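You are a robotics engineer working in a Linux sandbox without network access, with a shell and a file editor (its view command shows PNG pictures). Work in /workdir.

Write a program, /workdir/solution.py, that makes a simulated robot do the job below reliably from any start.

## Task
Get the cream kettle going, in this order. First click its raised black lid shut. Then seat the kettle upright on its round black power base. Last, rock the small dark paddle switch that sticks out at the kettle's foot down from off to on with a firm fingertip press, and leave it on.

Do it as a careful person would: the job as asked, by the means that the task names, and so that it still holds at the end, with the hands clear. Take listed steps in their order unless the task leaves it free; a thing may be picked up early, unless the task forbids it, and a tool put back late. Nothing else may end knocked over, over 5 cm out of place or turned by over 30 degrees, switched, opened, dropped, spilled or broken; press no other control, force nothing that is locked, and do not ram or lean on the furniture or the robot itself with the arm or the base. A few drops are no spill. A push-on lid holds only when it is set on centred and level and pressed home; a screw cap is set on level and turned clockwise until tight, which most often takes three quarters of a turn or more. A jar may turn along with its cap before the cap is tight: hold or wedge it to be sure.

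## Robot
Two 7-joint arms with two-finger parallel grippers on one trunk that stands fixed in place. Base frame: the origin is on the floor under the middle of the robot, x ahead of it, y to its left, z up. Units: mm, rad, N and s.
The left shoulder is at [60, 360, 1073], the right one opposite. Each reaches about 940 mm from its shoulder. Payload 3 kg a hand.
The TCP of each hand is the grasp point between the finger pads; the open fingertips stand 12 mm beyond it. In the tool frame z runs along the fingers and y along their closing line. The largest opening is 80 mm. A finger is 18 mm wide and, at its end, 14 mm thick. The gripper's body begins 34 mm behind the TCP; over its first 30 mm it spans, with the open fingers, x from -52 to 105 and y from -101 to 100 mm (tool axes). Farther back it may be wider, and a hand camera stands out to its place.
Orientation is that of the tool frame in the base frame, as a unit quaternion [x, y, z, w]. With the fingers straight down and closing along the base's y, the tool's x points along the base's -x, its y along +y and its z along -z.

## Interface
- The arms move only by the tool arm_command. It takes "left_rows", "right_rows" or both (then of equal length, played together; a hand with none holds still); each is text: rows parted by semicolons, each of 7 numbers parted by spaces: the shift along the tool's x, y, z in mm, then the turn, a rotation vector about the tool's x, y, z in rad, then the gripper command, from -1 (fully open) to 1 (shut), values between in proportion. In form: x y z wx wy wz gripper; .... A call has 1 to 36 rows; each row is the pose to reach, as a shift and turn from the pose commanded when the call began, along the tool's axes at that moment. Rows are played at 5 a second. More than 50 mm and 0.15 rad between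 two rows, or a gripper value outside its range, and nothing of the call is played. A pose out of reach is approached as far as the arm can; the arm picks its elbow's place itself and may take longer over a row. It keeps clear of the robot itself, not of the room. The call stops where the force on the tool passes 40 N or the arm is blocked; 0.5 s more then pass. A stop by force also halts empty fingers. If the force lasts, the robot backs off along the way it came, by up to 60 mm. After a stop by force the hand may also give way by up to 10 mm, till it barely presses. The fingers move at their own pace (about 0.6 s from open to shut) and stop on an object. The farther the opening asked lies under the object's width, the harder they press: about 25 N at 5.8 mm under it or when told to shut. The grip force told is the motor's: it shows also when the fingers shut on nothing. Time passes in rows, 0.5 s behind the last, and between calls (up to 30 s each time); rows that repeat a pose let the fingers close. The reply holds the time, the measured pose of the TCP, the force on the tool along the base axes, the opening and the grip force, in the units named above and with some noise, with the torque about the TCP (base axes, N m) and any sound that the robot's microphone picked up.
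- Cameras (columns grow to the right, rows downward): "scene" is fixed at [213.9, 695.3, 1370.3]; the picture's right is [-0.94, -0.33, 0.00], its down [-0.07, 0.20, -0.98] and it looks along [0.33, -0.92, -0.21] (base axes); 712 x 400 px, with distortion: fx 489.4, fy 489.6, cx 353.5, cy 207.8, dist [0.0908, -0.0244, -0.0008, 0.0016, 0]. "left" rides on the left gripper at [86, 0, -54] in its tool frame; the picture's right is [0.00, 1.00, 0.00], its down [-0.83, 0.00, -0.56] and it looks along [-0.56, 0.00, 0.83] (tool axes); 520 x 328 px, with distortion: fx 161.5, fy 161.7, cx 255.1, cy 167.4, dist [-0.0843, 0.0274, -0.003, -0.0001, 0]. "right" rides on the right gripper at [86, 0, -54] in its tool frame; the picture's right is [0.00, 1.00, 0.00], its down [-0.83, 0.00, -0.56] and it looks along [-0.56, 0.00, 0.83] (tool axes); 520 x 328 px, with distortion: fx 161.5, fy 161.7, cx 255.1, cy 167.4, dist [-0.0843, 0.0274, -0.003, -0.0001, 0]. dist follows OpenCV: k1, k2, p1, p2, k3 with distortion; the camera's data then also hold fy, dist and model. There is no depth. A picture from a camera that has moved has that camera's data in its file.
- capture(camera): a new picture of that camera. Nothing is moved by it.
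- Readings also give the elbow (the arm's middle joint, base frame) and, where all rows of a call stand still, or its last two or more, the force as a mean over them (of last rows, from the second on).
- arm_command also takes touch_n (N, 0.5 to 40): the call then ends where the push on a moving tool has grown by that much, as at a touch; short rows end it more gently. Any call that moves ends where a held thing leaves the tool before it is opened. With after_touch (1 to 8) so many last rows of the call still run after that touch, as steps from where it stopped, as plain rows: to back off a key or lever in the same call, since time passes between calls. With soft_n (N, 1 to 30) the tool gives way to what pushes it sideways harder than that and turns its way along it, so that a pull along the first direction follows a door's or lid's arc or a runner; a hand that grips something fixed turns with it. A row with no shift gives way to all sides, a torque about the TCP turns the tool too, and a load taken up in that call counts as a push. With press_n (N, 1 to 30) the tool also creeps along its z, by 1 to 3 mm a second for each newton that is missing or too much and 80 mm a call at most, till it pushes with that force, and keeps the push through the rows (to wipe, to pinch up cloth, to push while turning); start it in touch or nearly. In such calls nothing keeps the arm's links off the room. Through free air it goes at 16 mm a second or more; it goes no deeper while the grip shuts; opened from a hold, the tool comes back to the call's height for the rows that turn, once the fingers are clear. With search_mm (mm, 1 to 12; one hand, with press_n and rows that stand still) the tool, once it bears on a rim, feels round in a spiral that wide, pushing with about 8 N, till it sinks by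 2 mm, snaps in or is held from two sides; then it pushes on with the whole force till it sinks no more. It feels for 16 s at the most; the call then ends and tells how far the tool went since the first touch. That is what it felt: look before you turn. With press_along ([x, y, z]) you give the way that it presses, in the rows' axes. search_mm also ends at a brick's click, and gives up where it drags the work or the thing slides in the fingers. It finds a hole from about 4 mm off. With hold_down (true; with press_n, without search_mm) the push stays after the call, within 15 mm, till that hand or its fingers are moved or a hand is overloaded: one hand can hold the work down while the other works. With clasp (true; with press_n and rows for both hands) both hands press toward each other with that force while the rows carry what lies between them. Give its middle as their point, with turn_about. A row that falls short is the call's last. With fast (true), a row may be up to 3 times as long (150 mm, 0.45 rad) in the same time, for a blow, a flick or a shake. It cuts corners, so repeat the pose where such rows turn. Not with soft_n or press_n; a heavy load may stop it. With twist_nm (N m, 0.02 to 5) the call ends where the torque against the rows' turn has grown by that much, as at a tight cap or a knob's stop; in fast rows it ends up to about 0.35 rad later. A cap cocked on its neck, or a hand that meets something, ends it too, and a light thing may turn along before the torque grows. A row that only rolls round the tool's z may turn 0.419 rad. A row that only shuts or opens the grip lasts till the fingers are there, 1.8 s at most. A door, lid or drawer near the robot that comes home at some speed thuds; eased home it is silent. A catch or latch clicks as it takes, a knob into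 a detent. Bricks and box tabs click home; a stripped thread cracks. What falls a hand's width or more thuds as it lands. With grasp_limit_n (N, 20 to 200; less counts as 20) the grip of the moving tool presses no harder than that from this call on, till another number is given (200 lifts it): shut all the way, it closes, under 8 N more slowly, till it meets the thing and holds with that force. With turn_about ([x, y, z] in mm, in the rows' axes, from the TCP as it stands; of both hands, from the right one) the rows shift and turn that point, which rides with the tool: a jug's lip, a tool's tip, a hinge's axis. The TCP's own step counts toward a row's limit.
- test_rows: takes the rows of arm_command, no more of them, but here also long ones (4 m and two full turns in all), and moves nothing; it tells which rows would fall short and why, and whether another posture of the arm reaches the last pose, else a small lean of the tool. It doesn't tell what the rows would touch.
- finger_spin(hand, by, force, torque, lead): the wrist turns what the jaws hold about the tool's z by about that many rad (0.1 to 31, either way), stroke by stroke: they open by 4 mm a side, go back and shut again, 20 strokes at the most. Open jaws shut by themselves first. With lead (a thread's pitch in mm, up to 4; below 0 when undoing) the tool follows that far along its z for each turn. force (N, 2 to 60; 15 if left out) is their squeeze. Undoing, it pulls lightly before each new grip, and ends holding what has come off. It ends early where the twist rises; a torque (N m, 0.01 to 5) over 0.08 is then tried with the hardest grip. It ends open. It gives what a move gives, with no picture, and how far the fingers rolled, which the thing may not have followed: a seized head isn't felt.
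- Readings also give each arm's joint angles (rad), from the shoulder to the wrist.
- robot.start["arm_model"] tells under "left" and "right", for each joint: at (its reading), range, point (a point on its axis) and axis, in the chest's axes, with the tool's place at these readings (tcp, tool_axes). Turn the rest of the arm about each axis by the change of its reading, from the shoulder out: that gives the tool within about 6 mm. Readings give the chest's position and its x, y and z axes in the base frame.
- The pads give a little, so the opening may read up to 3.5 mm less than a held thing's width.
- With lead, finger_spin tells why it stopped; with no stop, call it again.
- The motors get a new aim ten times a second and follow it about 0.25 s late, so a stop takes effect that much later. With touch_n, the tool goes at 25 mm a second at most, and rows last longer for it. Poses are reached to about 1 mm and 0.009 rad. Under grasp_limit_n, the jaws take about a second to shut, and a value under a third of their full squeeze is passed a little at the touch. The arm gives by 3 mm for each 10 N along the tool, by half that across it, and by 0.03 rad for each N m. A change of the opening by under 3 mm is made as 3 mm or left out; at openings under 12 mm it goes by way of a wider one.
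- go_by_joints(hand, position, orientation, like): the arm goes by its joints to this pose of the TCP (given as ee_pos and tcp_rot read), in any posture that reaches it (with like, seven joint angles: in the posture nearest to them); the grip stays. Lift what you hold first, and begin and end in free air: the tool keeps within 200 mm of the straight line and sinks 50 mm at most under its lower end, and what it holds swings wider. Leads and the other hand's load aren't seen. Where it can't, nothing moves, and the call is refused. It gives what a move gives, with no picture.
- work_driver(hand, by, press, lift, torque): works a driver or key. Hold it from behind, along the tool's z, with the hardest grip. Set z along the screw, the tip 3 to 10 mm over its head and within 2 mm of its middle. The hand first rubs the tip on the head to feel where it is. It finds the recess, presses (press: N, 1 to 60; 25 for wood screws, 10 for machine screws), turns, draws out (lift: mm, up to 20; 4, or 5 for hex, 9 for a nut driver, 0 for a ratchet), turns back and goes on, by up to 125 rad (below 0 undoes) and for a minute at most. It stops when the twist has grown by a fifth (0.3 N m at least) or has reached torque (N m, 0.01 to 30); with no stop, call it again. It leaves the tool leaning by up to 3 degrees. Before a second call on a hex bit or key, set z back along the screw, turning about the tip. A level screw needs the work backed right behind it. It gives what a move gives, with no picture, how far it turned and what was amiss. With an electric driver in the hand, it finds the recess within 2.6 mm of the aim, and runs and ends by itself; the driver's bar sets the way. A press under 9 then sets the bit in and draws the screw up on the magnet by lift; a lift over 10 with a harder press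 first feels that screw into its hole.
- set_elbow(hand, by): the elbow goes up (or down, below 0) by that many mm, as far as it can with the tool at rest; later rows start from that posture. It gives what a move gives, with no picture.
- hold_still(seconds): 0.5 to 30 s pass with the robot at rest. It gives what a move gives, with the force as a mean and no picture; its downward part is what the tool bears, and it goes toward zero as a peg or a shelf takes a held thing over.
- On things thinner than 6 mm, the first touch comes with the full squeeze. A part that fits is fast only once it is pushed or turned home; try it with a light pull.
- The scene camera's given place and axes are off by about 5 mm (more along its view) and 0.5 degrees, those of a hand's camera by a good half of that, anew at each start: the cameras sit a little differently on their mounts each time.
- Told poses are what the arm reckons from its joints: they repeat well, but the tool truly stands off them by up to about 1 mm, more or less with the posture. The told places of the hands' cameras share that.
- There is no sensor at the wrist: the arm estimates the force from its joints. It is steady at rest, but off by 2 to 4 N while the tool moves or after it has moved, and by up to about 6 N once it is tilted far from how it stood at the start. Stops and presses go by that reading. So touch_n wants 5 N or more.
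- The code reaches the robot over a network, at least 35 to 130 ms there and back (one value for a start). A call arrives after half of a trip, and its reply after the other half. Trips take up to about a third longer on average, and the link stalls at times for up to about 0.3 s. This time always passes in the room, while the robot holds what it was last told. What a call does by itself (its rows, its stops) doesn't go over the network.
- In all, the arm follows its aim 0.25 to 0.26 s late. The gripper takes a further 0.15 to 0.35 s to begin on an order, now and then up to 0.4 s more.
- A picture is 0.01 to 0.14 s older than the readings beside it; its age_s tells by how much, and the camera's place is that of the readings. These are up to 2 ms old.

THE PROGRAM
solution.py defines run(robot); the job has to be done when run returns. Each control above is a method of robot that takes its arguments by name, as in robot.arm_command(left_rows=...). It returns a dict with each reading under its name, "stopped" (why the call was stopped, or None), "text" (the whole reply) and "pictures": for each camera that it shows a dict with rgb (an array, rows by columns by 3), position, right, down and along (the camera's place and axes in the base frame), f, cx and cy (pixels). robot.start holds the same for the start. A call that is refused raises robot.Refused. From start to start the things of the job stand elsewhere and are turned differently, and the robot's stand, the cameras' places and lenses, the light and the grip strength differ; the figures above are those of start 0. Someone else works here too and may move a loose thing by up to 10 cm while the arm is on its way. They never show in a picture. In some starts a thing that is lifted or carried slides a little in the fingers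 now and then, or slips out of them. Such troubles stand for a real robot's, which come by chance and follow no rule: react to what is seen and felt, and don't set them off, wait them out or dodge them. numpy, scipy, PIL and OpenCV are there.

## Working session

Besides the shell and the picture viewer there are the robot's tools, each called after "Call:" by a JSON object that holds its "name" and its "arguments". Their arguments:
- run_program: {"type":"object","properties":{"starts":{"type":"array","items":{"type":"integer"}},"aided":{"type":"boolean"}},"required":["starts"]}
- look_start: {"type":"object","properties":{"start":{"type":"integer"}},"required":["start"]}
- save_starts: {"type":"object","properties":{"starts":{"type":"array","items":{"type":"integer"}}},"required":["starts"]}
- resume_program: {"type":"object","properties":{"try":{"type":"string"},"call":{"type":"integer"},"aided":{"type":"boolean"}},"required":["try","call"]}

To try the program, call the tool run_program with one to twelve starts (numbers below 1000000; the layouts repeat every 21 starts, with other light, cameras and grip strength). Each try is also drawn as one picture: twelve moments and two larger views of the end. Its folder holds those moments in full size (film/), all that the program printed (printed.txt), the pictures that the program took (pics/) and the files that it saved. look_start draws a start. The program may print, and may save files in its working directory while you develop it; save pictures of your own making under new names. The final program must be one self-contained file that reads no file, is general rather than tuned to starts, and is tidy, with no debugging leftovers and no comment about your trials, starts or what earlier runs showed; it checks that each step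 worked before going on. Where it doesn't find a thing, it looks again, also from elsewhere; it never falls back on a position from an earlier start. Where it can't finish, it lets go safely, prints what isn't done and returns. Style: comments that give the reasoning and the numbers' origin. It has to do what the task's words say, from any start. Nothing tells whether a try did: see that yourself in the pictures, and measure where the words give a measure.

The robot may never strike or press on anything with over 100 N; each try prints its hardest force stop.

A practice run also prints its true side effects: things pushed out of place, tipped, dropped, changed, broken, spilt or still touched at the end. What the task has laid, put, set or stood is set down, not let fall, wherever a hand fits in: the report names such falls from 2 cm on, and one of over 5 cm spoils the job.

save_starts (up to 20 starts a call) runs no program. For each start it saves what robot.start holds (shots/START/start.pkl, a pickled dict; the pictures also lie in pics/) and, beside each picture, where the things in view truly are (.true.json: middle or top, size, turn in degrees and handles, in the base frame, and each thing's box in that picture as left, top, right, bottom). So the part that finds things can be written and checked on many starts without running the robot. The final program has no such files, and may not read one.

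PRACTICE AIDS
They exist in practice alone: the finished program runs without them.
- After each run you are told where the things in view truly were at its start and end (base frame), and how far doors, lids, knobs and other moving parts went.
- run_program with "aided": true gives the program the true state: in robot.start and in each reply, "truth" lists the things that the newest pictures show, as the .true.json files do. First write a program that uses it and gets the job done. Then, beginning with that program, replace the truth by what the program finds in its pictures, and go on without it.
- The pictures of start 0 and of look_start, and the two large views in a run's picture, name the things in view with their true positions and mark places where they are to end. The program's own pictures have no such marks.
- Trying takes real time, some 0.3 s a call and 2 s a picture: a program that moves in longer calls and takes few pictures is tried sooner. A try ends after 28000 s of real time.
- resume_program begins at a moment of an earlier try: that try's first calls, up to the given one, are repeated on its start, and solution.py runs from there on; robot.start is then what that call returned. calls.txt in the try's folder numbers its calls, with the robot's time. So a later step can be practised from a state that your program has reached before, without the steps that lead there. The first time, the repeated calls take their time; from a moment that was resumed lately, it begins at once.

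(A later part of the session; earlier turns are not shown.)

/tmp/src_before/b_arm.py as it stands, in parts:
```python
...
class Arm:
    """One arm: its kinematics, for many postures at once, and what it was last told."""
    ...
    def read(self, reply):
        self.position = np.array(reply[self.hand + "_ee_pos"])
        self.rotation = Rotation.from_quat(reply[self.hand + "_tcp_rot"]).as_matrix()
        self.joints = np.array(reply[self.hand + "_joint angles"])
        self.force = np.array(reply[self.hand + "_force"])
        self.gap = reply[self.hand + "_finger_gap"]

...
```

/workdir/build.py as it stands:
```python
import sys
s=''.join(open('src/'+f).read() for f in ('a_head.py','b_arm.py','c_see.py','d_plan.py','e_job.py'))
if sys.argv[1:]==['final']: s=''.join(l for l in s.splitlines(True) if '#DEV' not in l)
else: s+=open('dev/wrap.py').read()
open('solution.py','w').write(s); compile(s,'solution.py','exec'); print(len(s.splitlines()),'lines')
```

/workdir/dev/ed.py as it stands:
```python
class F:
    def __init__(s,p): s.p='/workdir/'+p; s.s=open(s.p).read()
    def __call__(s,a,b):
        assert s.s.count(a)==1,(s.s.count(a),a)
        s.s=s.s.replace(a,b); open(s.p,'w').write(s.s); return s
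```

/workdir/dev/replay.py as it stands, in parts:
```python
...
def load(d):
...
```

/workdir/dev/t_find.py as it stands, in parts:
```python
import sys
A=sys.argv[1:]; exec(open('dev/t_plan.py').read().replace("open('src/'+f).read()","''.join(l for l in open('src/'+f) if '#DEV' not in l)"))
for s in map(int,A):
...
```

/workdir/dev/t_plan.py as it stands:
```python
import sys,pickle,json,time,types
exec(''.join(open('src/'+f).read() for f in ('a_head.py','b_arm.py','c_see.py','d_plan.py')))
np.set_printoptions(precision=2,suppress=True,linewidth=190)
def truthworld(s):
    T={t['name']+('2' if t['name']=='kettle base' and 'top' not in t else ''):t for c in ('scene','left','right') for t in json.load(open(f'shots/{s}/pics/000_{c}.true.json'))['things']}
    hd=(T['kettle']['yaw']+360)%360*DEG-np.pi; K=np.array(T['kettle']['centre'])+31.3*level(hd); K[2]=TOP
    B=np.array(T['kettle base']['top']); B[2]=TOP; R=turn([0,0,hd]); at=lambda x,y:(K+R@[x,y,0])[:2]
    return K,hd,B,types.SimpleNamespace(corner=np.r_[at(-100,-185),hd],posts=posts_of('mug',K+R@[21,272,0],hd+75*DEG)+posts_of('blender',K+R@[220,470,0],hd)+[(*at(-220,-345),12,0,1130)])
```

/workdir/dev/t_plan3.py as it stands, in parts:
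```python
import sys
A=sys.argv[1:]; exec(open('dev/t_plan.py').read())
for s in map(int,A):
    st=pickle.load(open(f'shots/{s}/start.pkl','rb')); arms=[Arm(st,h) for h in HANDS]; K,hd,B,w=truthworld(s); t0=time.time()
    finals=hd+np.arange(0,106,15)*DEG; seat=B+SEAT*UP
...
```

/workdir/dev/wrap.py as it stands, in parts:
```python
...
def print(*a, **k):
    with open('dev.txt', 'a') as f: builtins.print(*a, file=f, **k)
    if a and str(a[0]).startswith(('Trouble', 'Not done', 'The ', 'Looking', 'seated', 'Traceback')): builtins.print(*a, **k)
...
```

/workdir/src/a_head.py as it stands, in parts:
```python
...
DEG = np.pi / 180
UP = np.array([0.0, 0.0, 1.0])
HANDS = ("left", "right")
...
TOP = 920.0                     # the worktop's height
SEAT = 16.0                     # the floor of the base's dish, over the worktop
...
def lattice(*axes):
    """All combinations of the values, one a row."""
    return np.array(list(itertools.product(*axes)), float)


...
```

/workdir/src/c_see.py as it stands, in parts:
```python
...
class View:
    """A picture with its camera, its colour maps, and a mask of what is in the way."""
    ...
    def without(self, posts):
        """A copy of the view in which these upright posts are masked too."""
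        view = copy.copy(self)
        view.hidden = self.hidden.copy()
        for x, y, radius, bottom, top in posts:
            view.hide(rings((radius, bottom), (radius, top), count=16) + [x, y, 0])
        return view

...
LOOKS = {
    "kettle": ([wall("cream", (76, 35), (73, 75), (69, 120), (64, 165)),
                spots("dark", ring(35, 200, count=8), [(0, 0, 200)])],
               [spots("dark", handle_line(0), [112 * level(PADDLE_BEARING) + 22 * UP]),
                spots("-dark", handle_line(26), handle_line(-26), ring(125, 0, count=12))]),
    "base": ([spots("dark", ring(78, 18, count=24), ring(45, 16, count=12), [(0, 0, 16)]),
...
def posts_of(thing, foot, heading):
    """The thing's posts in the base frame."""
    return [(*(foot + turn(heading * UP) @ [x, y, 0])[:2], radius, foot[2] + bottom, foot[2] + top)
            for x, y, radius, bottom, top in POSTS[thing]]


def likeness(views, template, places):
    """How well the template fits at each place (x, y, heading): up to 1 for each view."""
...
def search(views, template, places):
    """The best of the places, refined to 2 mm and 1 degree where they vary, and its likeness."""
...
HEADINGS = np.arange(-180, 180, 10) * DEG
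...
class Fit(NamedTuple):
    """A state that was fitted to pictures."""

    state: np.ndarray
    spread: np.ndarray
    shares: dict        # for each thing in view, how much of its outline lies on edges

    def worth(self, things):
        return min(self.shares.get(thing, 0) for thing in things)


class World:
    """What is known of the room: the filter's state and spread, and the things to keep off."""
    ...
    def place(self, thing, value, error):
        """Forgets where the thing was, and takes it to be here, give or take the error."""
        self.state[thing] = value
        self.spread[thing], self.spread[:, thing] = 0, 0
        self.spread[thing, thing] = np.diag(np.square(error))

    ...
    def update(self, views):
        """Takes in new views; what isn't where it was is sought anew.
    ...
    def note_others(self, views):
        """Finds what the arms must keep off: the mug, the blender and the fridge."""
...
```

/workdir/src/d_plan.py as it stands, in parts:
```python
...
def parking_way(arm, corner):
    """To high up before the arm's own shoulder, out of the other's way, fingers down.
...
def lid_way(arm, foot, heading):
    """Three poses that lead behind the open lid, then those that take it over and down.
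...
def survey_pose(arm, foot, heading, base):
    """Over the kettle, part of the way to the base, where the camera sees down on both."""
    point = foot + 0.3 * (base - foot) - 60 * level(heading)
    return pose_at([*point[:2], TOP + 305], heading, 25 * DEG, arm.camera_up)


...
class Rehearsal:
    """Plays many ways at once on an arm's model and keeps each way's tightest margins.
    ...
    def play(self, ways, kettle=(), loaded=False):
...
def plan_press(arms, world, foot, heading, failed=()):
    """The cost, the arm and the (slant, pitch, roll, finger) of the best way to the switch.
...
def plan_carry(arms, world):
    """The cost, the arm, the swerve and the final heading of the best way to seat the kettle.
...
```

View /tmp/m.png

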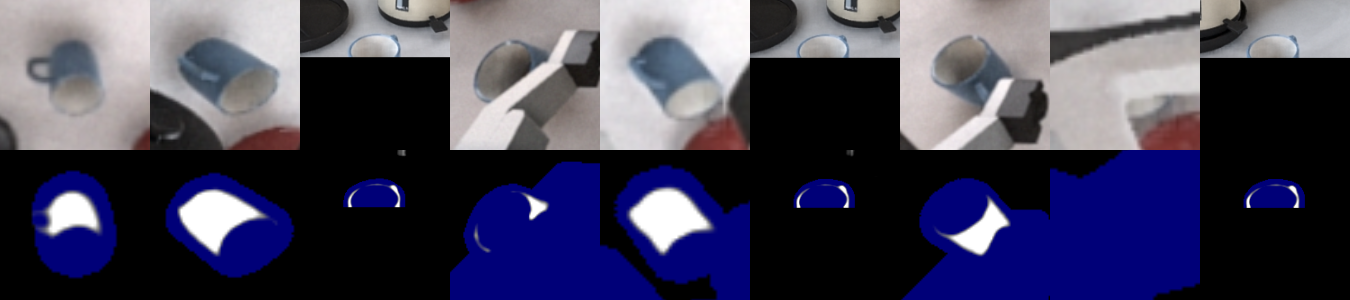

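```bash
cd /workdir && export OMP_NUM_THREADS=1 && cat dev/t_plan3.py; cat > dev/t_mug2.py <<'EOF'
import sys,os
A=sys.argv[1:]; exec(open('dev/t_plan.py').read().replace("open('src/'+f).read()","''.join(l for l in open('src/'+f) if '#DEV' not in l)"))
S=sorted(map(int,os.listdir('shots')))[int(A[0])::2]
for s in S:
    st=pickle.load(open(f'shots/{s}/start.pkl','rb')); arms=[Arm(st,h) for h in HANDS]; K,hd,B,tw=truthworld(s)
    w=World(); V=[View(c,p,arms,w.state) for c,p in st['pictures'].items()]; w.update(V); w.note_others(V); o='%3d'%s
    for thing,true in (('mug',75),('blender',0)):
        foot=np.r_[w.others[thing][0][:2],TOP]; U=[v.without(posts_of(thing,foot,0)[:1] if thing=='mug' else []) for v in w.sightings[thing]]
        sc=likeness(U,LOOKS[thing][1],np.r_[foot[:2],0]+lattice([0],[0],HEADINGS)); e=((HEADINGS-hd)/DEG-true+180)%360-180
        o+=' %s best %.2f err %4.0f true/best %.2f n70 %2d n50 %2d |'%(thing,sc.max(),e[sc.argmax()],sc[abs(e)<=10].max()/sc.max(),(sc>.7*sc.max()).sum(),(sc>.5*sc.max()).sum())
    print(o,flush=True)
EOF
(python3 dev/t_mug2.py 0 > /tmp/b0.txt & python3 dev/t_mug2.py 1 > /tmp/b1.txt; wait); cat /tmp/b0.txt /tmp/b1.txt | sort -k4,4n | awk 'NR<14||NR%8==0'; echo;  cat /tmp/b0.txt /tmp/b1.txt | sort -k16,16n | head -4
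```

```text
import sys
A=sys.argv[1:]; exec(open('dev/t_plan.py').read())
for s in map(int,A):
    st=pickle.load(open(f'shots/{s}/start.pkl','rb')); arms=[Arm(st,h) for h in HANDS]; K,hd,B,w=truthworld(s); t0=time.time()
    finals=hd+np.arange(0,106,15)*DEG; seat=B+SEAT*UP
    print('layout',s,'K',K[:2],'B',B[:2])
    for f in finals:
        c,arm,hold=plan_press(arms,w,seat,f); way=switch_ways(seat,f,hold[None])[0]
        poses=np.r_[between(way[0],way[1],10),between(way[1],way[3],5)]; g=[]
        local=np.r_[HAND_BALLS,FINGER_BALLS].copy(); local[len(HAND_BALLS):,1]+=40*abs(hold[3])*np.sign(FINGER_BALLS[:,1])
        cen=poses[:,None,:3]+local[:,:3]@tool_axes(poses).transpose(0,2,1)
        gaps=[post_gaps(cen,local[:,3],p).min() for p in (w.posts[:2],w.posts[2:5],w.posts[5:6],posts_of('kettle',seat,f))]
        cc=[]
        for a in arms:
            opts=[0,-50,-100,-150]; r=Rehearsal(a,w,len(opts)); r.play(handle_way(a,K,hd)+[cage_pose(a,K,hd)])
            r.play([carry_way(a,K,hd,B,o,f) for o in opts],loaded=True); r.play([cage_pose(a,seat,f)]+handle_way(a,seat,f)[::-1])
            i=cost_of(r.margins).argmin(); cc.append('%s %.2f %s'%(a.hand,cost_of(r.margins)[i],r.margins[i].round(1)))
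        print('  turn %3.0f press %.2f'%((f-hd)/DEG,c),arm.hand,hold[:3]/DEG,hold[3],'mug/blender/dial/kettle',np.round(gaps),'|',*cc)
 11 mug best 0.15 err  135 true/best 0.76 n70 28 n50 31 | blender best 0.54 err    0 true/best 1.00 n70  1 n50  1 |
 15 mug best 0.15 err   55 true/best 0.90 n70 28 n50 29 | blender best 0.74 err    0 true/best 1.00 n70  1 n50  1 |
 17 mug best 0.15 err  175 true/best 1.00 n70 21 n50 27 | blender best 0.67 err    0 true/best 1.00 n70  1 n50  2 |
 22 mug best 0.15 err  145 true/best 0.79 n70 27 n50 31 | blender best 0.69 err    0 true/best 1.00 n70  2 n50  2 |
205 mug best 0.15 err   75 true/best 0.91 n70 25 n50 29 | blender best 0.32 err    0 true/best 1.00 n70  1 n50  1 |
208 mug best 0.15 err  105 true/best 0.81 n70 28 n50 31 | blender best 0.70 err    0 true/best 1.00 n70  1 n50  1 |
209 mug best 0.15 err  115 true/best 1.00 n70 32 n50 34 | blender best 0.85 err    0 true/best 1.00 n70  1 n50  1 |
 12 mug best 0.16 err    5 true/best 1.00 n70  5 n50 26 | blender best 0.53 err  -10 true/best 1.00 n70  2 n50  2 |
 33 mug best 0.16 err    5 true/best 1.00 n70  4 n50 23 | blender best 0.93 err    0 true/best 1.00 n70  1 n50  1 |
132 mug best 0.17 err   10 true/best 1.00 n70  6 n50  9 | blender best 0.77 err    5 true/best 1.00 n70  1 n50  2 |
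213 mug best 0.17 err    5 true/best 1.00 n70  4 n50 26 | blender best 0.80 err    0 true/best 1.00 n70  1 n50  1 |
211 mug best 0.18 err   -5 true/best 1.00 n70 15 n50 30 | blender best 0.42 err    0 true/best 1.00 n70  1 n50  1 |
 20 mug best 0.20 err   -5 true/best 1.00 n70  4 n50 18 | blender best 0.67 err    0 true/best 1.00 n70  2 n50  2 |
 24 mug best 0.25 err   -5 true/best 1.00 n70  2 n50  4 | blender best 1.12 err    0 true/best 1.00 n70  1 n50  2 |
195 mug best 0.32 err    0 true/best 1.00 n70  1 n50  3 | blender best 0.46 err    5 true/best 1.00 n70  2 n50  2 |
 19 mug best 0.41 err   -5 true/best 1.00 n70  2 n50  2 | blender best 0.94 err    0 true/best 1.00 n70  1 n50  1 |
 27 mug best 0.54 err    0 true/best 1.00 n70  2 n50  3 | blender best 0.61 err    5 true/best 1.00 n70  2 n50  2 |
  8 mug best 0.66 err    5 true/best 1.00 n70  2 n50  2 | blender best 1.03 err    0 true/best 1.00 n70  1 n50  1 |
  9 mug best 0.88 err   -5 true/best 1.00 n70  1 n50  1 | blender best 0.38 err    0 true/best 1.00 n70  1 n50  1 |

111 mug best 0.58 err    0 true/best 1.00 n70  1 n50  1 | blender best 0.26 err    5 true/best 1.00 n70  2 n50  2 |
174 mug best 0.35 err    0 true/best 1.00 n70  1 n50  1 | blender best 0.31 err    5 true/best 1.00 n70  2 n50  2 |
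  6 mug best 0.49 err    0 true/best 1.00 n70  1 n50  2 | blender best 0.32 err   -5 true/best 1.00 n70  2 n50  3 |
205 mug best 0.15 err   75 true/best 0.91 n70 25 n50 29 | blender best 0.32 err    0 true/best 1.00 n70  1 n50  1 |
```

```bash
cd /workdir && export OMP_NUM_THREADS=1 && python3 - <<'EOF'
import sys; sys.path.insert(0,'/workdir/dev')
from ed import F
f=F('src/c_see.py')
f('''        place, _ = search(views, telltale, place + lattice([0], [0], HEADINGS))
        self.others[thing] = posts_of(thing, foot, place[2])
        print('      other', thing, place[:2], round(score, 2), round(place[2] / DEG), len(sightings))  #DEV
''','''        scores = likeness(views, telltale, place + lattice([0], [0], HEADINGS))
        # A handle in plain view leaves a heading or two; a hidden one is shunned all round.
        headings = HEADINGS[scores >= 0.7 * scores.max()]
        posts = [post for heading in headings for post in posts_of(thing, foot, heading)]
        self.others[thing] = list(dict.fromkeys(posts))
        print('      other', thing, place[:2], round(score, 2), len(self.others[thing]), round(HEADINGS[scores.argmax()] / DEG), len(headings))  #DEV
''')
EOF
cat > dev/t_ring.py <<'EOF'
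import sys
A=sys.argv[1:]; exec(open('dev/t_plan.py').read())
for s in map(int,A):
    st=pickle.load(open(f'shots/{s}/start.pkl','rb')); arms=[Arm(st,h) for h in HANDS]; K,hd,B,w=truthworld(s)
    for a in arms:
        way=parking_way(a,w.corner) if a.hand=='right' else lid_way(a,K,hd)+[survey_pose(a,K,hd,B)]
        r=Rehearsal(a,w,1).play(way); a.joints=r.joints[0]; a.pose=way[-1]
    w.foot,w.heading,w.base,w.seat=K,hd,B,B+SEAT*UP; o='%2d'%s; base=list(w.posts); mug=np.r_[w.posts[0][:2],TOP]; bl=np.r_[w.posts[2][:2],TOP]
    for extra in ([],[p for h in HEADINGS for p in posts_of('mug',mug,h)]):
        w.posts=list(dict.fromkeys(base+extra+[p for d in(-5,5) for p in posts_of('mug',mug,hd+(75+d)*DEG)+posts_of('blender',bl,hd+d*DEG)])); t0=time.time()
        try: c,a,sw,f=plan_carry(arms,w); pc,pa,hold=plan_press(arms,w,w.seat,f); o+=' | n %d cost %.2f %s %4.0f %3.0f press %.2f %s %s %.0fs'%(len(w.posts),c,a.hand[0],sw,(f-hd)/DEG,pc,pa.hand[0],np.r_[hold[:3]/DEG,hold[3]],time.time()-t0)
        except Trouble as e: o+=' | '+str(e)
    print(o,flush=True)
EOF
(python3 dev/t_ring.py 3 12 13 16 6 > /tmp/b0.txt 2>&1 & python3 dev/t_ring.py 18 20 4 7 9 > /tmp/b1.txt 2>&1; wait); cat /tmp/b0.txt /tmp/b1.txt
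```

```text
 3 | n 13 cost 1.08 l -100  22 press 0.92 l [ 45.  65. 180.   1.] 29s | n 47 cost 2.18 l -100   7 press 1.64 l [ 60.  50. 165.   1.] 36s
12 | n 13 cost 1.09 l  -50  38 press 0.69 l [60. 35. 60. -1.] 34s | n 47 cost 1.56 l -100  22 press 1.20 l [ 60.   42.5 180.    1. ] 62s
13 | n 13 cost 0.27 l    0  38 press 0.19 l [15. 65. 15.  1.] 33s | n 47 cost 0.49 l    0  38 press 0.40 l [15. 65. 15.  1.] 60s
16 | n 13 cost 0.32 l    0   7 press 0.31 l [ 30.  65. 180.   1.] 28s | n 47 cost 0.39 l    0  38 press 0.23 l [15. 65. 15.  1.] 58s
 6 | n 13 cost 0.08 l    0  15 press 0.07 l [ 0.  57.5 15.   0. ] 8s | n 48 cost 0.09 l    0  15 press 0.08 l [ 0.  57.5 15.   0. ] 29s
18 | n 13 cost 0.58 l  -50  22 press 0.53 l [60.  42.5 45.  -1. ] 25s | n 47 cost 1.16 l -100  15 press 1.07 l [ 75.  50. 210.   1.] 60s
20 | n 13 cost 0.34 l  -50   0 press 0.33 l [ 45.  65. 180.   1.] 29s | n 47 cost 0.57 l  -50  -7 press 0.54 l [45. 65. 30. -1.] 60s
 4 | n 13 cost 0.29 l  -50  22 press 0.25 l [ 30.  65. 165.   1.] 25s | n 47 cost 0.59 l  -50  22 press 0.55 l [-15.  50. 120.   0.] 51s
 7 | n 13 cost 0.08 l    0   7 press 0.08 l [ 0.  57.5 15.   0. ] 11s | n 47 cost 0.25 l    0   7 press 0.25 l [  0.  50. 135.   0.] 52s
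 9 | n 13 cost 0.44 r    0  -7 press 0.33 r [  60.   20. -165.    1.] 17s | n 47 cost 0.44 r    0  -7 press 0.33 r [  60.   20. -165.    1.] 40s
```

```bash
cd /workdir && python3 build.py final; awk 'length>100' solution.py; grep -c "DEV\|dbg" solution.py; md5sum solution.py; cp solution.py dev/final_v3.py
```

```text
1415 lines
0
2cdf333341311f86fe6095b541d12817  solution.py
```

Call:
{"name": "run_program", "arguments": {"starts": [400,401,402,403,404,405,406,407,408,409,410]}}

```text
start 400: the program ran to its end; ended at 117 s after 69 calls; force stops 0; side effects: none; picture: runs/024_start400/film.png
truly, at the start (base frame, mm): kettle lid middle [577.0, -21.0, 1176.0], turned to 81.8 degrees (shut 0.0, open 82.0); kettle middle [599.0, -20.0, 1018.0], turned -180.0 degrees; kettle base top [841.0, -9.0, 937.0], turned 134.0 degrees; kettle switch middle [575.0, 77.0, 942.0], turned to 0.0 degrees (shut 0.0, open 14.0); tea mug middle [646.0, 233.0, 964.0], turned -105.0 degrees
truly, at the end (base frame, mm): kettle lid middle [839.0, -10.0, 1135.0], turned to -0.0 degrees (shut 0.0, open 82.0); kettle middle [811.0, -10.0, 1034.0], turned -180.0 degrees; kettle switch middle [787.0, 86.0, 949.0], turned to 14.0 degrees (shut 0.0, open 14.0); blender lid middle [850.0, 450.0, 1282.0], turned -90.0 degrees; blender jug middle [850.0, 425.0, 1173.0], turned -90.0 degrees; tea mug middle [646.0, 233.0, 964.0], turned -105.0 degrees; kettle base middle [841.0, -9.0, 931.0], turned -26.0 degrees; blender speed dial middle [757.0, 450.0, 1005.0], turned to 0.0 degrees (shut 0.0, open 120.0); fridge door middle [491.0, -619.0, 1262.0], turned to 0.0 degrees (shut 0.0, open 112.0); blender middle [850.0, 450.0, 995.0], turned -90.0 degrees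; kitchen window right handle middle [1148.0, 227.0, 1425.0], turned to 0.0 degrees (shut 0.0, open 90.0); kettle base cord middle [1038.0, 2.0, 938.0]
truly, parts that move: kettle lid turns from 0 (shut) to 82 (open) degrees: 81.8 at the start, -0 to 81.8 on the way, -0 at the end; kettle switch turns from 0 (shut) to 14 (open) degrees: 0 at the start, 0 to 14 on the way, 14 at the end; fridge door turns from 0 (shut) to 112 (open) degrees: 0 at the start, 0 to 0 on the way, 0 at the end; candle drawer slides from 0 (shut) to 457 (open) mm: 0 at the start, 0 to 0 on the way, 0 at the end; blender speed dial turns from 0 (shut) to 120 (open) degrees: 0 at the start, 0 to 0 on the way, 0 at the end; kitchen window right handle turns from 0 (shut) to 90 (open) degrees: 0 at the start, 0 to 0 on the way, 0 at the end
The kettle is shut, seated and switched on.

start 401: the program ran to its end; ended at 121 s after 68 calls; force stops 0; side effects: none; picture: runs/024_start401/film.png
truly, at the start (base frame, mm): kettle lid middle [577.0, -21.0, 1176.0], turned to 81.8 degrees (shut 0.0, open 82.0); kettle middle [599.0, -20.0, 1018.0], turned -180.0 degrees; kettle base top [937.0, 58.0, 937.0], turned 90.0 degrees; kettle switch middle [575.0, 77.0, 942.0], turned to 0.0 degrees (shut 0.0, open 14.0)
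truly, at the end (base frame, mm): kettle lid middle [933.0, 56.0, 1135.0], turned to -0.0 degrees (shut 0.0, open 82.0); kettle middle [906.0, 49.0, 1034.0], turned -165.0 degrees; kettle switch middle [859.0, 136.0, 949.0], turned to 14.0 degrees (shut 0.0, open 14.0); blender lid middle [850.0, 450.0, 1282.0], turned -90.0 degrees; blender jug middle [850.0, 425.0, 1173.0], turned -90.0 degrees; blender drive middle [850.0, 450.0, 1066.0], turned to -0.0 degrees (shut 0.0, open 180.0); tea mug middle [646.0, 233.0, 964.0], turned -105.0 degrees; blender speed dial middle [757.0, 450.0, 1005.0], turned to 0.0 degrees (shut 0.0, open 120.0); kettle base middle [937.0, 58.0, 931.0], turned -70.0 degrees; blender middle [850.0, 450.0, 995.0], turned -90.0 degrees; kitchen window right handle middle [1148.0, 227.0, 1425.0], turned to 0.0 degrees (shut 0.0, open 90.0); fridge door middle [491.0, -619.0, 1262.0], turned to 0.0 degrees (shut 0.0, open 112.0)
truly, parts that move: kettle lid turns from 0 (shut) to 82 (open) degrees: 81.8 at the start, -0 to 81.8 on the way, -0 at the end; kettle switch turns from 0 (shut) to 14 (open) degrees: 0 at the start, 0 to 14 on the way, 14 at the end; fridge door turns from 0 (shut) to 112 (open) degrees: 0 at the start, 0 to 0 on the way, 0 at the end; candle drawer slides from 0 (shut) to 457 (open) mm: 0 at the start, 0 to 0 on the way, 0 at the end; blender drive turns from 0 (shut) to 180 (open) degrees: -0 at the start, -0 to -0 on the way, -0 at the end; blender speed dial turns from 0 (shut) to 120 (open) degrees: 0 at the start, 0 to 0 on the way, 0 at the end; kitchen window right handle turns from 0 (shut) to 90 (open) degrees: 0 at the start, 0 to 0 on the way, 0 at the end
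The kettle is shut, seated and switched on.

start 402: the program ran to its end; ended at 154 s after 73 calls; force stops 0; side effects: none; picture: runs/024_start402/film.png
truly, at the start (base frame, mm): kettle lid middle [627.0, -71.0, 1176.0], turned to 81.8 degrees (shut 0.0, open 82.0); kettle middle [649.0, -70.0, 1018.0], turned -180.0 degrees; kettle base top [884.0, 167.0, 937.0], turned 41.0 degrees; kettle switch middle [625.0, 27.0, 942.0], turned to 0.0 degrees (shut 0.0, open 14.0)
truly, at the end (base frame, mm): kettle lid middle [880.0, 166.0, 1135.0], turned to -0.0 degrees (shut 0.0, open 82.0); kettle middle [852.0, 162.0, 1034.0], turned -171.0 degrees; kettle switch middle [815.0, 253.0, 949.0], turned to 14.0 degrees (shut 0.0, open 14.0); blender lid middle [900.0, 400.0, 1282.0], turned -90.0 degrees; blender jug middle [900.0, 375.0, 1173.0], turned -90.0 degrees; blender drive middle [900.0, 400.0, 1066.0], turned to -0.0 degrees (shut 0.0, open 180.0); blender speed dial middle [807.0, 400.0, 1005.0], turned to 0.0 degrees (shut 0.0, open 120.0); tea mug middle [696.0, 183.0, 964.0], turned -105.0 degrees; blender middle [900.0, 400.0, 995.0], turned -90.0 degrees; kettle base middle [884.0, 167.0, 931.0], turned -119.0 degrees
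truly, parts that move: kettle lid turns from 0 (shut) to 82 (open) degrees: 81.8 at the start, -0 to 81.8 on the way, -0 at the end; kettle switch turns from 0 (shut) to 14 (open) degrees: 0 at the start, 0 to 14 on the way, 14 at the end; candle drawer slides from 0 (shut) to 457 (open) mm: 0 at the start, 0 to 0 on the way, 0 at the end; blender speed dial turns from 0 (shut) to 120 (open) degrees: 0 at the start, 0 to 0 on the way, 0 at the end; blender drive turns from 0 (shut) to 180 (open) degrees: -0 at the start, -0 to -0 on the way, -0 at the end
The kettle is shut, seated and switched on.

start 403: the program ran to its end; ended at 130 s after 68 calls; force stops 0; side effects: none; picture: runs/024_start403/film.png
truly, at the start (base frame, mm): kettle lid middle [527.0, -120.0, 1176.0], turned to 81.8 degrees (shut 0.0, open 82.0); kettle middle [549.0, -120.0, 1018.0], turned -180.0 degrees; kettle base top [844.0, 18.0, 937.0], turned -164.0 degrees; kettle switch middle [525.0, -23.0, 942.0], turned to 0.0 degrees (shut 0.0, open 14.0); tea mug middle [595.0, 134.0, 964.0], turned -105.0 degrees; blender lid middle [800.0, 350.0, 1282.0], turned -90.0 degrees; blender jug middle [800.0, 325.0, 1173.0], turned -90.0 degrees
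truly, at the end (base frame, mm): kettle lid middle [833.0, 10.0, 1138.0], turned to -0.0 degrees (shut 0.0, open 82.0); kettle middle [812.0, 1.0, 1036.0], turned -151.0 degrees; kettle switch middle [749.0, 76.0, 951.0], turned to 14.0 degrees (shut 0.0, open 14.0); blender lid middle [800.0, 350.0, 1282.0], turned -90.0 degrees; blender jug middle [800.0, 325.0, 1173.0], turned -90.0 degrees; blender drive middle [800.0, 350.0, 1066.0], turned to -0.0 degrees (shut 0.0, open 180.0); tea mug middle [595.0, 134.0, 964.0], turned -105.0 degrees; blender speed dial middle [707.0, 350.0, 1005.0], turned to 0.0 degrees (shut 0.0, open 120.0); blender middle [800.0, 350.0, 995.0], turned -90.0 degrees; kettle base middle [844.0, 18.0, 931.0], turned 36.0 degrees; kettle base cord middle [957.0, -35.0, 959.0]
truly, parts that move: kettle lid turns from 0 (shut) to 82 (open) degrees: 81.8 at the start, -0 to 81.8 on the way, -0 at the end; kettle switch turns from 0 (shut) to 14 (open) degrees: 0 at the start, 0 to 14 on the way, 14 at the end; candle drawer slides from 0 (shut) to 457 (open) mm: 0 at the start, 0 to 0 on the way, 0 at the end; blender drive turns from 0 (shut) to 180 (open) degrees: -0 at the start, -0 to -0 on the way, -0 at the end; blender speed dial turns from 0 (shut) to 120 (open) degrees: 0 at the start, 0 to 0 on the way, 0 at the end
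The kettle is centred but stands 3 mm high, as on the base's cord.
The kettle is shut, seated and switched on.

start 404: the program ran to its end; ended at 116 s after 68 calls; force stops 0; side effects: none; picture: runs/024_start404/film.png
truly, at the start (base frame, mm): kettle lid middle [577.0, -71.0, 1176.0], turned to 81.8 degrees (shut 0.0, open 82.0); kettle middle [599.0, -70.0, 1018.0], turned -180.0 degrees; kettle base top [917.0, -109.0, 937.0], turned -54.0 degrees; kettle switch middle [575.0, 27.0, 942.0], turned to 0.0 degrees (shut 0.0, open 14.0)
truly, at the end (base frame, mm): kettle lid middle [914.0, -110.0, 1135.0], turned to -0.0 degrees (shut 0.0, open 82.0); kettle middle [886.0, -113.0, 1034.0], turned -173.0 degrees; kettle switch middle [851.0, -22.0, 949.0], turned to 14.0 degrees (shut 0.0, open 14.0); kettle base middle [917.0, -109.0, 931.0], turned 146.0 degrees; tea mug middle [646.0, 183.0, 964.0], turned -105.0 degrees; blender jug middle [850.0, 375.0, 1173.0], turned -90.0 degrees; kettle base cord middle [993.0, -175.0, 944.0]; blender lid middle [850.0, 400.0, 1282.0], turned -90.0 degrees; kettle base plug middle [1133.0, -130.0, 1060.0], turned -90.0 degrees; fridge door middle [491.0, -669.0, 1262.0], turned to 0.0 degrees (shut 0.0, open 112.0); kitchen window right handle middle [1148.0, 177.0, 1425.0], turned to 0.0 degrees (shut 0.0, open 90.0)
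truly, parts that move: kettle lid turns from 0 (shut) to 82 (open) degrees: 81.8 at the start, -0 to 81.8 on the way, -0 at the end; kettle switch turns from 0 (shut) to 14 (open) degrees: 0 at the start, 0 to 14 on the way, 14 at the end; fridge door turns from 0 (shut) to 112 (open) degrees: 0 at the start, 0 to 0 on the way, 0 at the end; candle drawer slides from 0 (shut) to 457 (open) mm: 0 at the start, 0 to 0 on the way, 0 at the end; kitchen window right handle turns from 0 (shut) to 90 (open) degrees: 0 at the start, 0 to 0 on the way, 0 at the end; blender speed dial turns from 0 (shut) to 120 (open) degrees: 0 at the start, 0 to 0 on the way, 0 at the end
The kettle is shut, seated and switched on.

start 405: the program ran to its end; ended at 132 s after 72 calls; force stops 0; side effects: none; picture: runs/024_start405/film.png
truly, at the start (base frame, mm): kettle lid middle [493.0, 323.0, 1176.0], turned to 81.8 degrees (shut 0.0, open 82.0); kettle middle [508.0, 338.0, 1018.0], turned -135.0 degrees; kettle base top [732.0, 654.0, 937.0], turned 143.0 degrees; kettle switch middle [423.0, 390.0, 942.0], turned to 0.0 degrees (shut 0.0, open 14.0); blender lid middle [354.0, 849.0, 1282.0], turned -45.0 degrees
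truly, at the end (base frame, mm): kettle lid middle [731.0, 650.0, 1135.0], turned to -0.0 degrees (shut 0.0, open 82.0); kettle middle [717.0, 626.0, 1034.0], turned -120.0 degrees; kettle switch middle [622.0, 654.0, 948.0], turned to 14.0 degrees (shut 0.0, open 14.0); blender lid middle [354.0, 849.0, 1282.0], turned -45.0 degrees; blender jug middle [371.0, 831.0, 1173.0], turned -45.0 degrees; kitchen window right handle middle [722.0, 901.0, 1425.0], turned to 0.0 degrees (shut 0.0, open 90.0); tea mug middle [362.0, 551.0, 964.0], turned -60.0 degrees; kettle base middle [732.0, 654.0, 931.0], turned -17.0 degrees; blender middle [354.0, 849.0, 995.0], turned -45.0 degrees; blender speed dial middle [288.0, 783.0, 1005.0], turned to 0.0 degrees (shut 0.0, open 120.0); kettle base plug middle [929.0, 674.0, 1060.0], turned -45.0 degrees; kettle base cord middle [849.0, 731.0, 940.0]
truly, parts that move: kettle lid turns from 0 (shut) to 82 (open) degrees: 81.8 at the start, -0 to 81.8 on the way, -0 at the end; kettle switch turns from 0 (shut) to 14 (open) degrees: 0 at the start, 0 to 14 on the way, 14 at the end; candle drawer slides from 0 (shut) to 457 (open) mm: 0 at the start, 0 to 0 on the way, 0 at the end; kitchen window right handle turns from 0 (shut) to 90 (open) degrees: 0 at the start, 0 to 0 on the way, 0 at the end; blender speed dial turns from 0 (shut) to 120 (open) degrees: 0 at the start, 0 to 0 on the way, 0 at the end
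The kettle is shut, seated and switched on.

start 406: the program ran to its end; ended at 121 s after 68 calls; force stops 0; side effects: none; picture: runs/024_start406/film.png
truly, at the start (base frame, mm): kettle lid middle [577.0, -71.0, 1176.0], turned to 81.8 degrees (shut 0.0, open 82.0); kettle middle [599.0, -70.0, 1018.0], turned -180.0 degrees; kettle base top [884.0, 8.0, 937.0], turned 178.0 degrees; kettle switch middle [575.0, 27.0, 942.0], turned to 0.0 degrees (shut 0.0, open 14.0)
truly, at the end (base frame, mm): kettle lid middle [881.0, 6.0, 1135.0], turned to -0.0 degrees (shut 0.0, open 82.0); kettle middle [853.0, 3.0, 1034.0], turned -173.0 degrees; kettle switch middle [817.0, 95.0, 949.0], turned to 14.0 degrees (shut 0.0, open 14.0); blender lid middle [850.0, 400.0, 1282.0], turned -90.0 degrees; blender jug middle [850.0, 375.0, 1173.0], turned -90.0 degrees; tea mug middle [646.0, 183.0, 964.0], turned -105.0 degrees; blender speed dial middle [757.0, 400.0, 1005.0], turned to 0.0 degrees (shut 0.0, open 120.0); blender middle [850.0, 400.0, 995.0], turned -90.0 degrees; kettle base middle [884.0, 8.0, 931.0], turned 18.0 degrees; kitchen window right handle middle [1148.0, 177.0, 1425.0], turned to 0.0 degrees (shut 0.0, open 90.0); kettle base cord middle [1020.0, -15.0, 953.0]; fridge door middle [491.0, -669.0, 1262.0], turned to 0.0 degrees (shut 0.0, open 112.0)
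truly, parts that move: kettle lid turns from 0 (shut) to 82 (open) degrees: 81.8 at the start, -0 to 81.8 on the way, -0 at the end; kettle switch turns from 0 (shut) to 14 (open) degrees: 0 at the start, 0 to 14 on the way, 14 at the end; fridge door turns from 0 (shut) to 112 (open) degrees: 0 at the start, 0 to 0 on the way, 0 at the end; candle drawer slides from 0 (shut) to 457 (open) mm: 0 at the start, 0 to 0 on the way, 0 at the end; blender speed dial turns from 0 (shut) to 120 (open) degrees: 0 at the start, 0 to 0 on the way, 0 at the end; kitchen window right handle turns from 0 (shut) to 90 (open) degrees: 0 at the start, 0 to 0 on the way, 0 at the end
The kettle is shut, seated and switched on.

start 407: the program ran to its end; ended at 165 s after 82 calls; force stops 1, the hardest at 40 N; side effects: none; picture: runs/024_start407/film.png
truly, at the start (base frame, mm): kettle lid middle [577.0, -71.0, 1176.0], turned to 81.8 degrees (shut 0.0, open 82.0); kettle middle [599.0, -70.0, 1018.0], turned -180.0 degrees; kettle base top [944.0, -115.0, 937.0], turned 143.0 degrees; kettle switch middle [575.0, 27.0, 942.0], turned to 0.0 degrees (shut 0.0, open 14.0); fridge door middle [491.0, -669.0, 1262.0], turned to 0.0 degrees (shut 0.0, open 112.0)
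truly, at the end (base frame, mm): kettle lid middle [939.0, -116.0, 1135.0], turned to -0.0 degrees (shut 0.0, open 82.0); kettle middle [911.0, -116.0, 1034.0], turned -179.0 degrees; kettle switch middle [886.0, -20.0, 949.0], turned to 14.0 degrees (shut 0.0, open 14.0); kettle base middle [944.0, -115.0, 931.0], turned -17.0 degrees; blender jug middle [850.0, 375.0, 1173.0], turned -90.0 degrees; blender lid middle [850.0, 400.0, 1282.0], turned -90.0 degrees; tea mug middle [646.0, 183.0, 964.0], turned -105.0 degrees; kettle base plug middle [1133.0, -130.0, 1060.0], turned -90.0 degrees; kitchen window right handle middle [1148.0, 177.0, 1425.0], turned to 0.0 degrees (shut 0.0, open 90.0); kettle base cord middle [1091.0, -60.0, 938.0]; fridge door middle [491.0, -669.0, 1262.0], turned to 0.0 degrees (shut 0.0, open 112.0)
truly, parts that move: kettle lid turns from 0 (shut) to 82 (open) degrees: 81.8 at the start, -0 to 81.8 on the way, -0 at the end; kettle switch turns from 0 (shut) to 14 (open) degrees: 0 at the start, 0 to 14 on the way, 14 at the end; fridge door turns from 0 (shut) to 112 (open) degrees: 0 at the start, 0 to 0 on the way, 0 at the end; candle drawer slides from 0 (shut) to 457 (open) mm: 0 at the start, 0 to 0 on the way, 0 at the end; kitchen window right handle turns from 0 (shut) to 90 (open) degrees: 0 at the start, 0 to 0 on the way, 0 at the end; blender speed dial turns from 0 (shut) to 120 (open) degrees: 0 at the start, 0 to 0 on the way, 0 at the end
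Trouble: the left hand was stopped on its way.
Trouble: the left hand was stopped on its way.
The kettle is shut, seated and switched on.

start 408: the program ran to its end; ended at 156 s after 77 calls; force stops 1, the hardest at 40 N; side effects: none; picture: runs/024_start408/film.png
truly, at the start (base frame, mm): kettle lid middle [577.0, -70.0, 1176.0], turned to 81.8 degrees (shut 0.0, open 82.0); kettle middle [599.0, -70.0, 1018.0], turned -180.0 degrees; kettle base top [940.0, -166.0, 937.0], turned 155.0 degrees; kettle switch middle [575.0, 27.0, 942.0], turned to 0.0 degrees (shut 0.0, open 14.0)
truly, at the end (base frame, mm): kettle lid middle [936.0, -165.0, 1135.0], turned to -0.0 degrees (shut 0.0, open 82.0); kettle middle [908.0, -161.0, 1034.0], turned 172.0 degrees; kettle switch middle [897.0, -63.0, 949.0], turned to 14.0 degrees (shut 0.0, open 14.0); kettle base plug middle [1133.0, -130.0, 1060.0], turned -90.0 degrees; kettle base middle [940.0, -166.0, 931.0], turned -5.0 degrees; tea mug middle [645.0, 184.0, 964.0], turned -105.0 degrees; kettle base cord middle [1073.0, -72.0, 938.0]; blender jug middle [850.0, 375.0, 1173.0], turned -90.0 degrees; blender lid middle [850.0, 400.0, 1282.0], turned -90.0 degrees; kitchen window right handle middle [1148.0, 177.0, 1425.0], turned to 0.0 degrees (shut 0.0, open 90.0)
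truly, parts that move: kettle lid turns from 0 (shut) to 82 (open) degrees: 81.8 at the start, -0 to 81.8 on the way, -0 at the end; kettle switch turns from 0 (shut) to 14 (open) degrees: 0 at the start, 0 to 14 on the way, 14 at the end; fridge door turns from 0 (shut) to 112 (open) degrees: 0 at the start, 0 to 0 on the way, 0 at the end; candle drawer slides from 0 (shut) to 457 (open) mm: 0 at the start, 0 to 0 on the way, 0 at the end; kitchen window right handle turns from 0 (shut) to 90 (open) degrees: 0 at the start, 0 to 0 on the way, 0 at the end
Trouble: the left hand was stopped on its way.
The kettle is shut, seated and switched on.

start 409: the program ran to its end; ended at 125 s after 68 calls; force stops 0; side effects: none; picture: runs/024_start409/film.png
truly, at the start (base frame, mm): kettle lid middle [577.0, -120.0, 1176.0], turned to 81.8 degrees (shut 0.0, open 82.0); kettle middle [599.0, -120.0, 1018.0], turned -180.0 degrees; kettle base top [871.0, -182.0, 937.0], turned -14.0 degrees; kettle switch middle [575.0, -23.0, 942.0], turned to 0.0 degrees (shut 0.0, open 14.0); tea mug middle [645.0, 134.0, 964.0], turned -105.0 degrees
truly, at the end (base frame, mm): kettle lid middle [867.0, -182.0, 1135.0], turned to -0.0 degrees (shut 0.0, open 82.0); kettle middle [839.0, -182.0, 1034.0], turned -179.0 degrees; kettle switch middle [815.0, -87.0, 949.0], turned to 14.0 degrees (shut 0.0, open 14.0); kettle base middle [871.0, -182.0, 931.0], turned -174.0 degrees; tea mug middle [645.0, 134.0, 964.0], turned -105.0 degrees; blender jug middle [850.0, 325.0, 1173.0], turned -90.0 degrees; blender lid middle [850.0, 350.0, 1282.0], turned -90.0 degrees; kettle base cord middle [1003.0, -233.0, 941.0]; kettle base plug middle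 [1133.0, -180.0, 1060.0], turned -90.0 degrees
truly, parts that move: kettle lid turns from 0 (shut) to 82 (open) degrees: 81.8 at the start, -0 to 81.8 on the way, -0 at the end; kettle switch turns from 0 (shut) to 14 (open) degrees: 0 at the start, 0 to 14 on the way, 14 at the end; candle drawer slides from 0 (shut) to 457 (open) mm: 0 at the start, 0 to 0 on the way, 0 at the end; blender speed dial turns from 0 (shut) to 120 (open) degrees: 0 at the start, 0 to 0 on the way, 0 at the end
The kettle is shut, seated and switched on.

start 410: the program ran to its end; ended at 118 s after 69 calls; force stops 0; side effects: none; picture: runs/024_start410/film.png
truly, at the start (base frame, mm): kettle lid middle [577.0, -21.0, 1176.0], turned to 81.8 degrees (shut 0.0, open 82.0); kettle middle [599.0, -20.0, 1018.0], turned -180.0 degrees; kettle base top [891.0, -31.0, 937.0], turned 138.0 degrees; kettle switch middle [575.0, 77.0, 942.0], turned to 0.0 degrees (shut 0.0, open 14.0)
truly, at the end (base frame, mm): kettle lid middle [887.0, -31.0, 1135.0], turned to -0.0 degrees (shut 0.0, open 82.0); kettle middle [859.0, -30.0, 1034.0], turned 180.0 degrees; kettle switch middle [836.0, 65.0, 949.0], turned to 14.0 degrees (shut 0.0, open 14.0); blender lid middle [850.0, 450.0, 1282.0], turned -90.0 degrees; blender jug middle [850.0, 425.0, 1173.0], turned -90.0 degrees; tea mug middle [646.0, 233.0, 964.0], turned -105.0 degrees; kettle base middle [891.0, -31.0, 931.0], turned -22.0 degrees; fridge door middle [491.0, -619.0, 1262.0], turned to 0.0 degrees (shut 0.0, open 112.0); blender speed dial middle [757.0, 450.0, 1005.0], turned to 0.0 degrees (shut 0.0, open 120.0); blender middle [850.0, 450.0, 995.0], turned -90.0 degrees; kettle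 base plug middle [1133.0, -80.0, 1060.0], turned -90.0 degrees; kettle base cord middle [1066.0, -1.0, 938.0]
truly, parts that move: kettle lid turns from 0 (shut) to 82 (open) degrees: 81.8 at the start, -0 to 81.8 on the way, -0 at the end; kettle switch turns from 0 (shut) to 14 (open) degrees: 0 at the start, 0 to 14 on the way, 14 at the end; fridge door turns from 0 (shut) to 112 (open) degrees: 0 at the start, 0 to 0 on the way, 0 at the end; candle drawer slides from 0 (shut) to 457 (open) mm: 0 at the start, 0 to 0 on the way, 0 at the end; blender speed dial turns from 0 (shut) to 120 (open) degrees: 0 at the start, 0 to 0 on the way, 0 at the end
The kettle is shut, seated and switched on.
```

```bash
cd /workdir; ls runs | tail -30; cat runs/024_start407/calls.txt | cut -c1-220; cat runs/024_start407/printed.txt
```

```text
018_start109
018_start110
021_start107
021_start29
021_start300
021_start301
021_start302
021_start303
021_start304
021_start305
021_start306
021_start307
021_start308
021_start309
023_start201
023_start205
023_start208
023_start209
023_start308
024_start400
024_start401
024_start402
024_start403
024_start404
024_start405
024_start406
024_start407
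024_start408
024_start409
024_start410
1 0.1 s capture
2 0.3 s capture
3 0.5 s capture
4 7.1 s arm_command
5 14.1 s arm_command
6 14.2 s capture
7 14.4 s capture
8 15.9 s arm_command
9 16.9 s arm_command
10 17.0 s capture
11 17.2 s capture
12 24.2 s arm_command
13 26.4 s arm_command
14 27.4 s arm_command
15 28.6 s arm_command
16 28.7 s capture
17 28.9 s capture
18 29.0 s capture
19 55.7 s arm_command
20 55.8 s capture
21 56.0 s capture
22 58.2 s arm_command
23 58.3 s capture
24 58.5 s capture
25 63.3 s arm_command
26 63.4 s capture
27 63.6 s capture
28 65.7 s arm_command
29 66.8 s arm_command
30 68.0 s arm_command
31 69.2 s arm_command
32 70.4 s arm_command
33 73.9 s arm_command
34 74.0 s capture
35 74.2 s capture
36 77.9 s arm_command
37 78.0 s capture
38 78.2 s capture
39 81.8 s arm_command
40 81.9 s capture
41 82.1 s capture
42 84.0 s arm_command
43 84.1 s capture
44 84.2 s capture
45 87.3 s arm_command
46 90.3 s arm_command
47 91.9 s arm_command
48 92.0 s capture
49 92.2 s capture
50 94.6 s arm_command
51 94.7 s capture
52 94.8 s capture
53 95.0 s capture
54 104.9 s arm_command
55 105.0 s capture
56 105.2 s capture
57 105.4 s capture
58 108.4 s capture
59 108.6 s capture
60 108.8 s capture
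61 123.7 s arm_command
62 123.8 s capture
63 124.0 s capture
64 124.1 s capture
65 127.2 s capture
66 127.4 s capture
67 127.6 s capture
68 137.9 s arm_command
69 138.0 s capture
70 138.1 s capture
71 138.3 s capture
72 154.4 s arm_command
73 154.5 s capture
74 154.7 s capture
75 160.2 s arm_command
76 161.4 s arm_command
77 161.5 s capture
78 161.7 s capture
79 164.1 s arm_command
80 164.2 s capture
81 164.3 s capture
82 164.5 s capture
Trouble: the left hand was stopped on its way.
Trouble: the left hand was stopped on its way.
The kettle is shut, seated and switched on.
```

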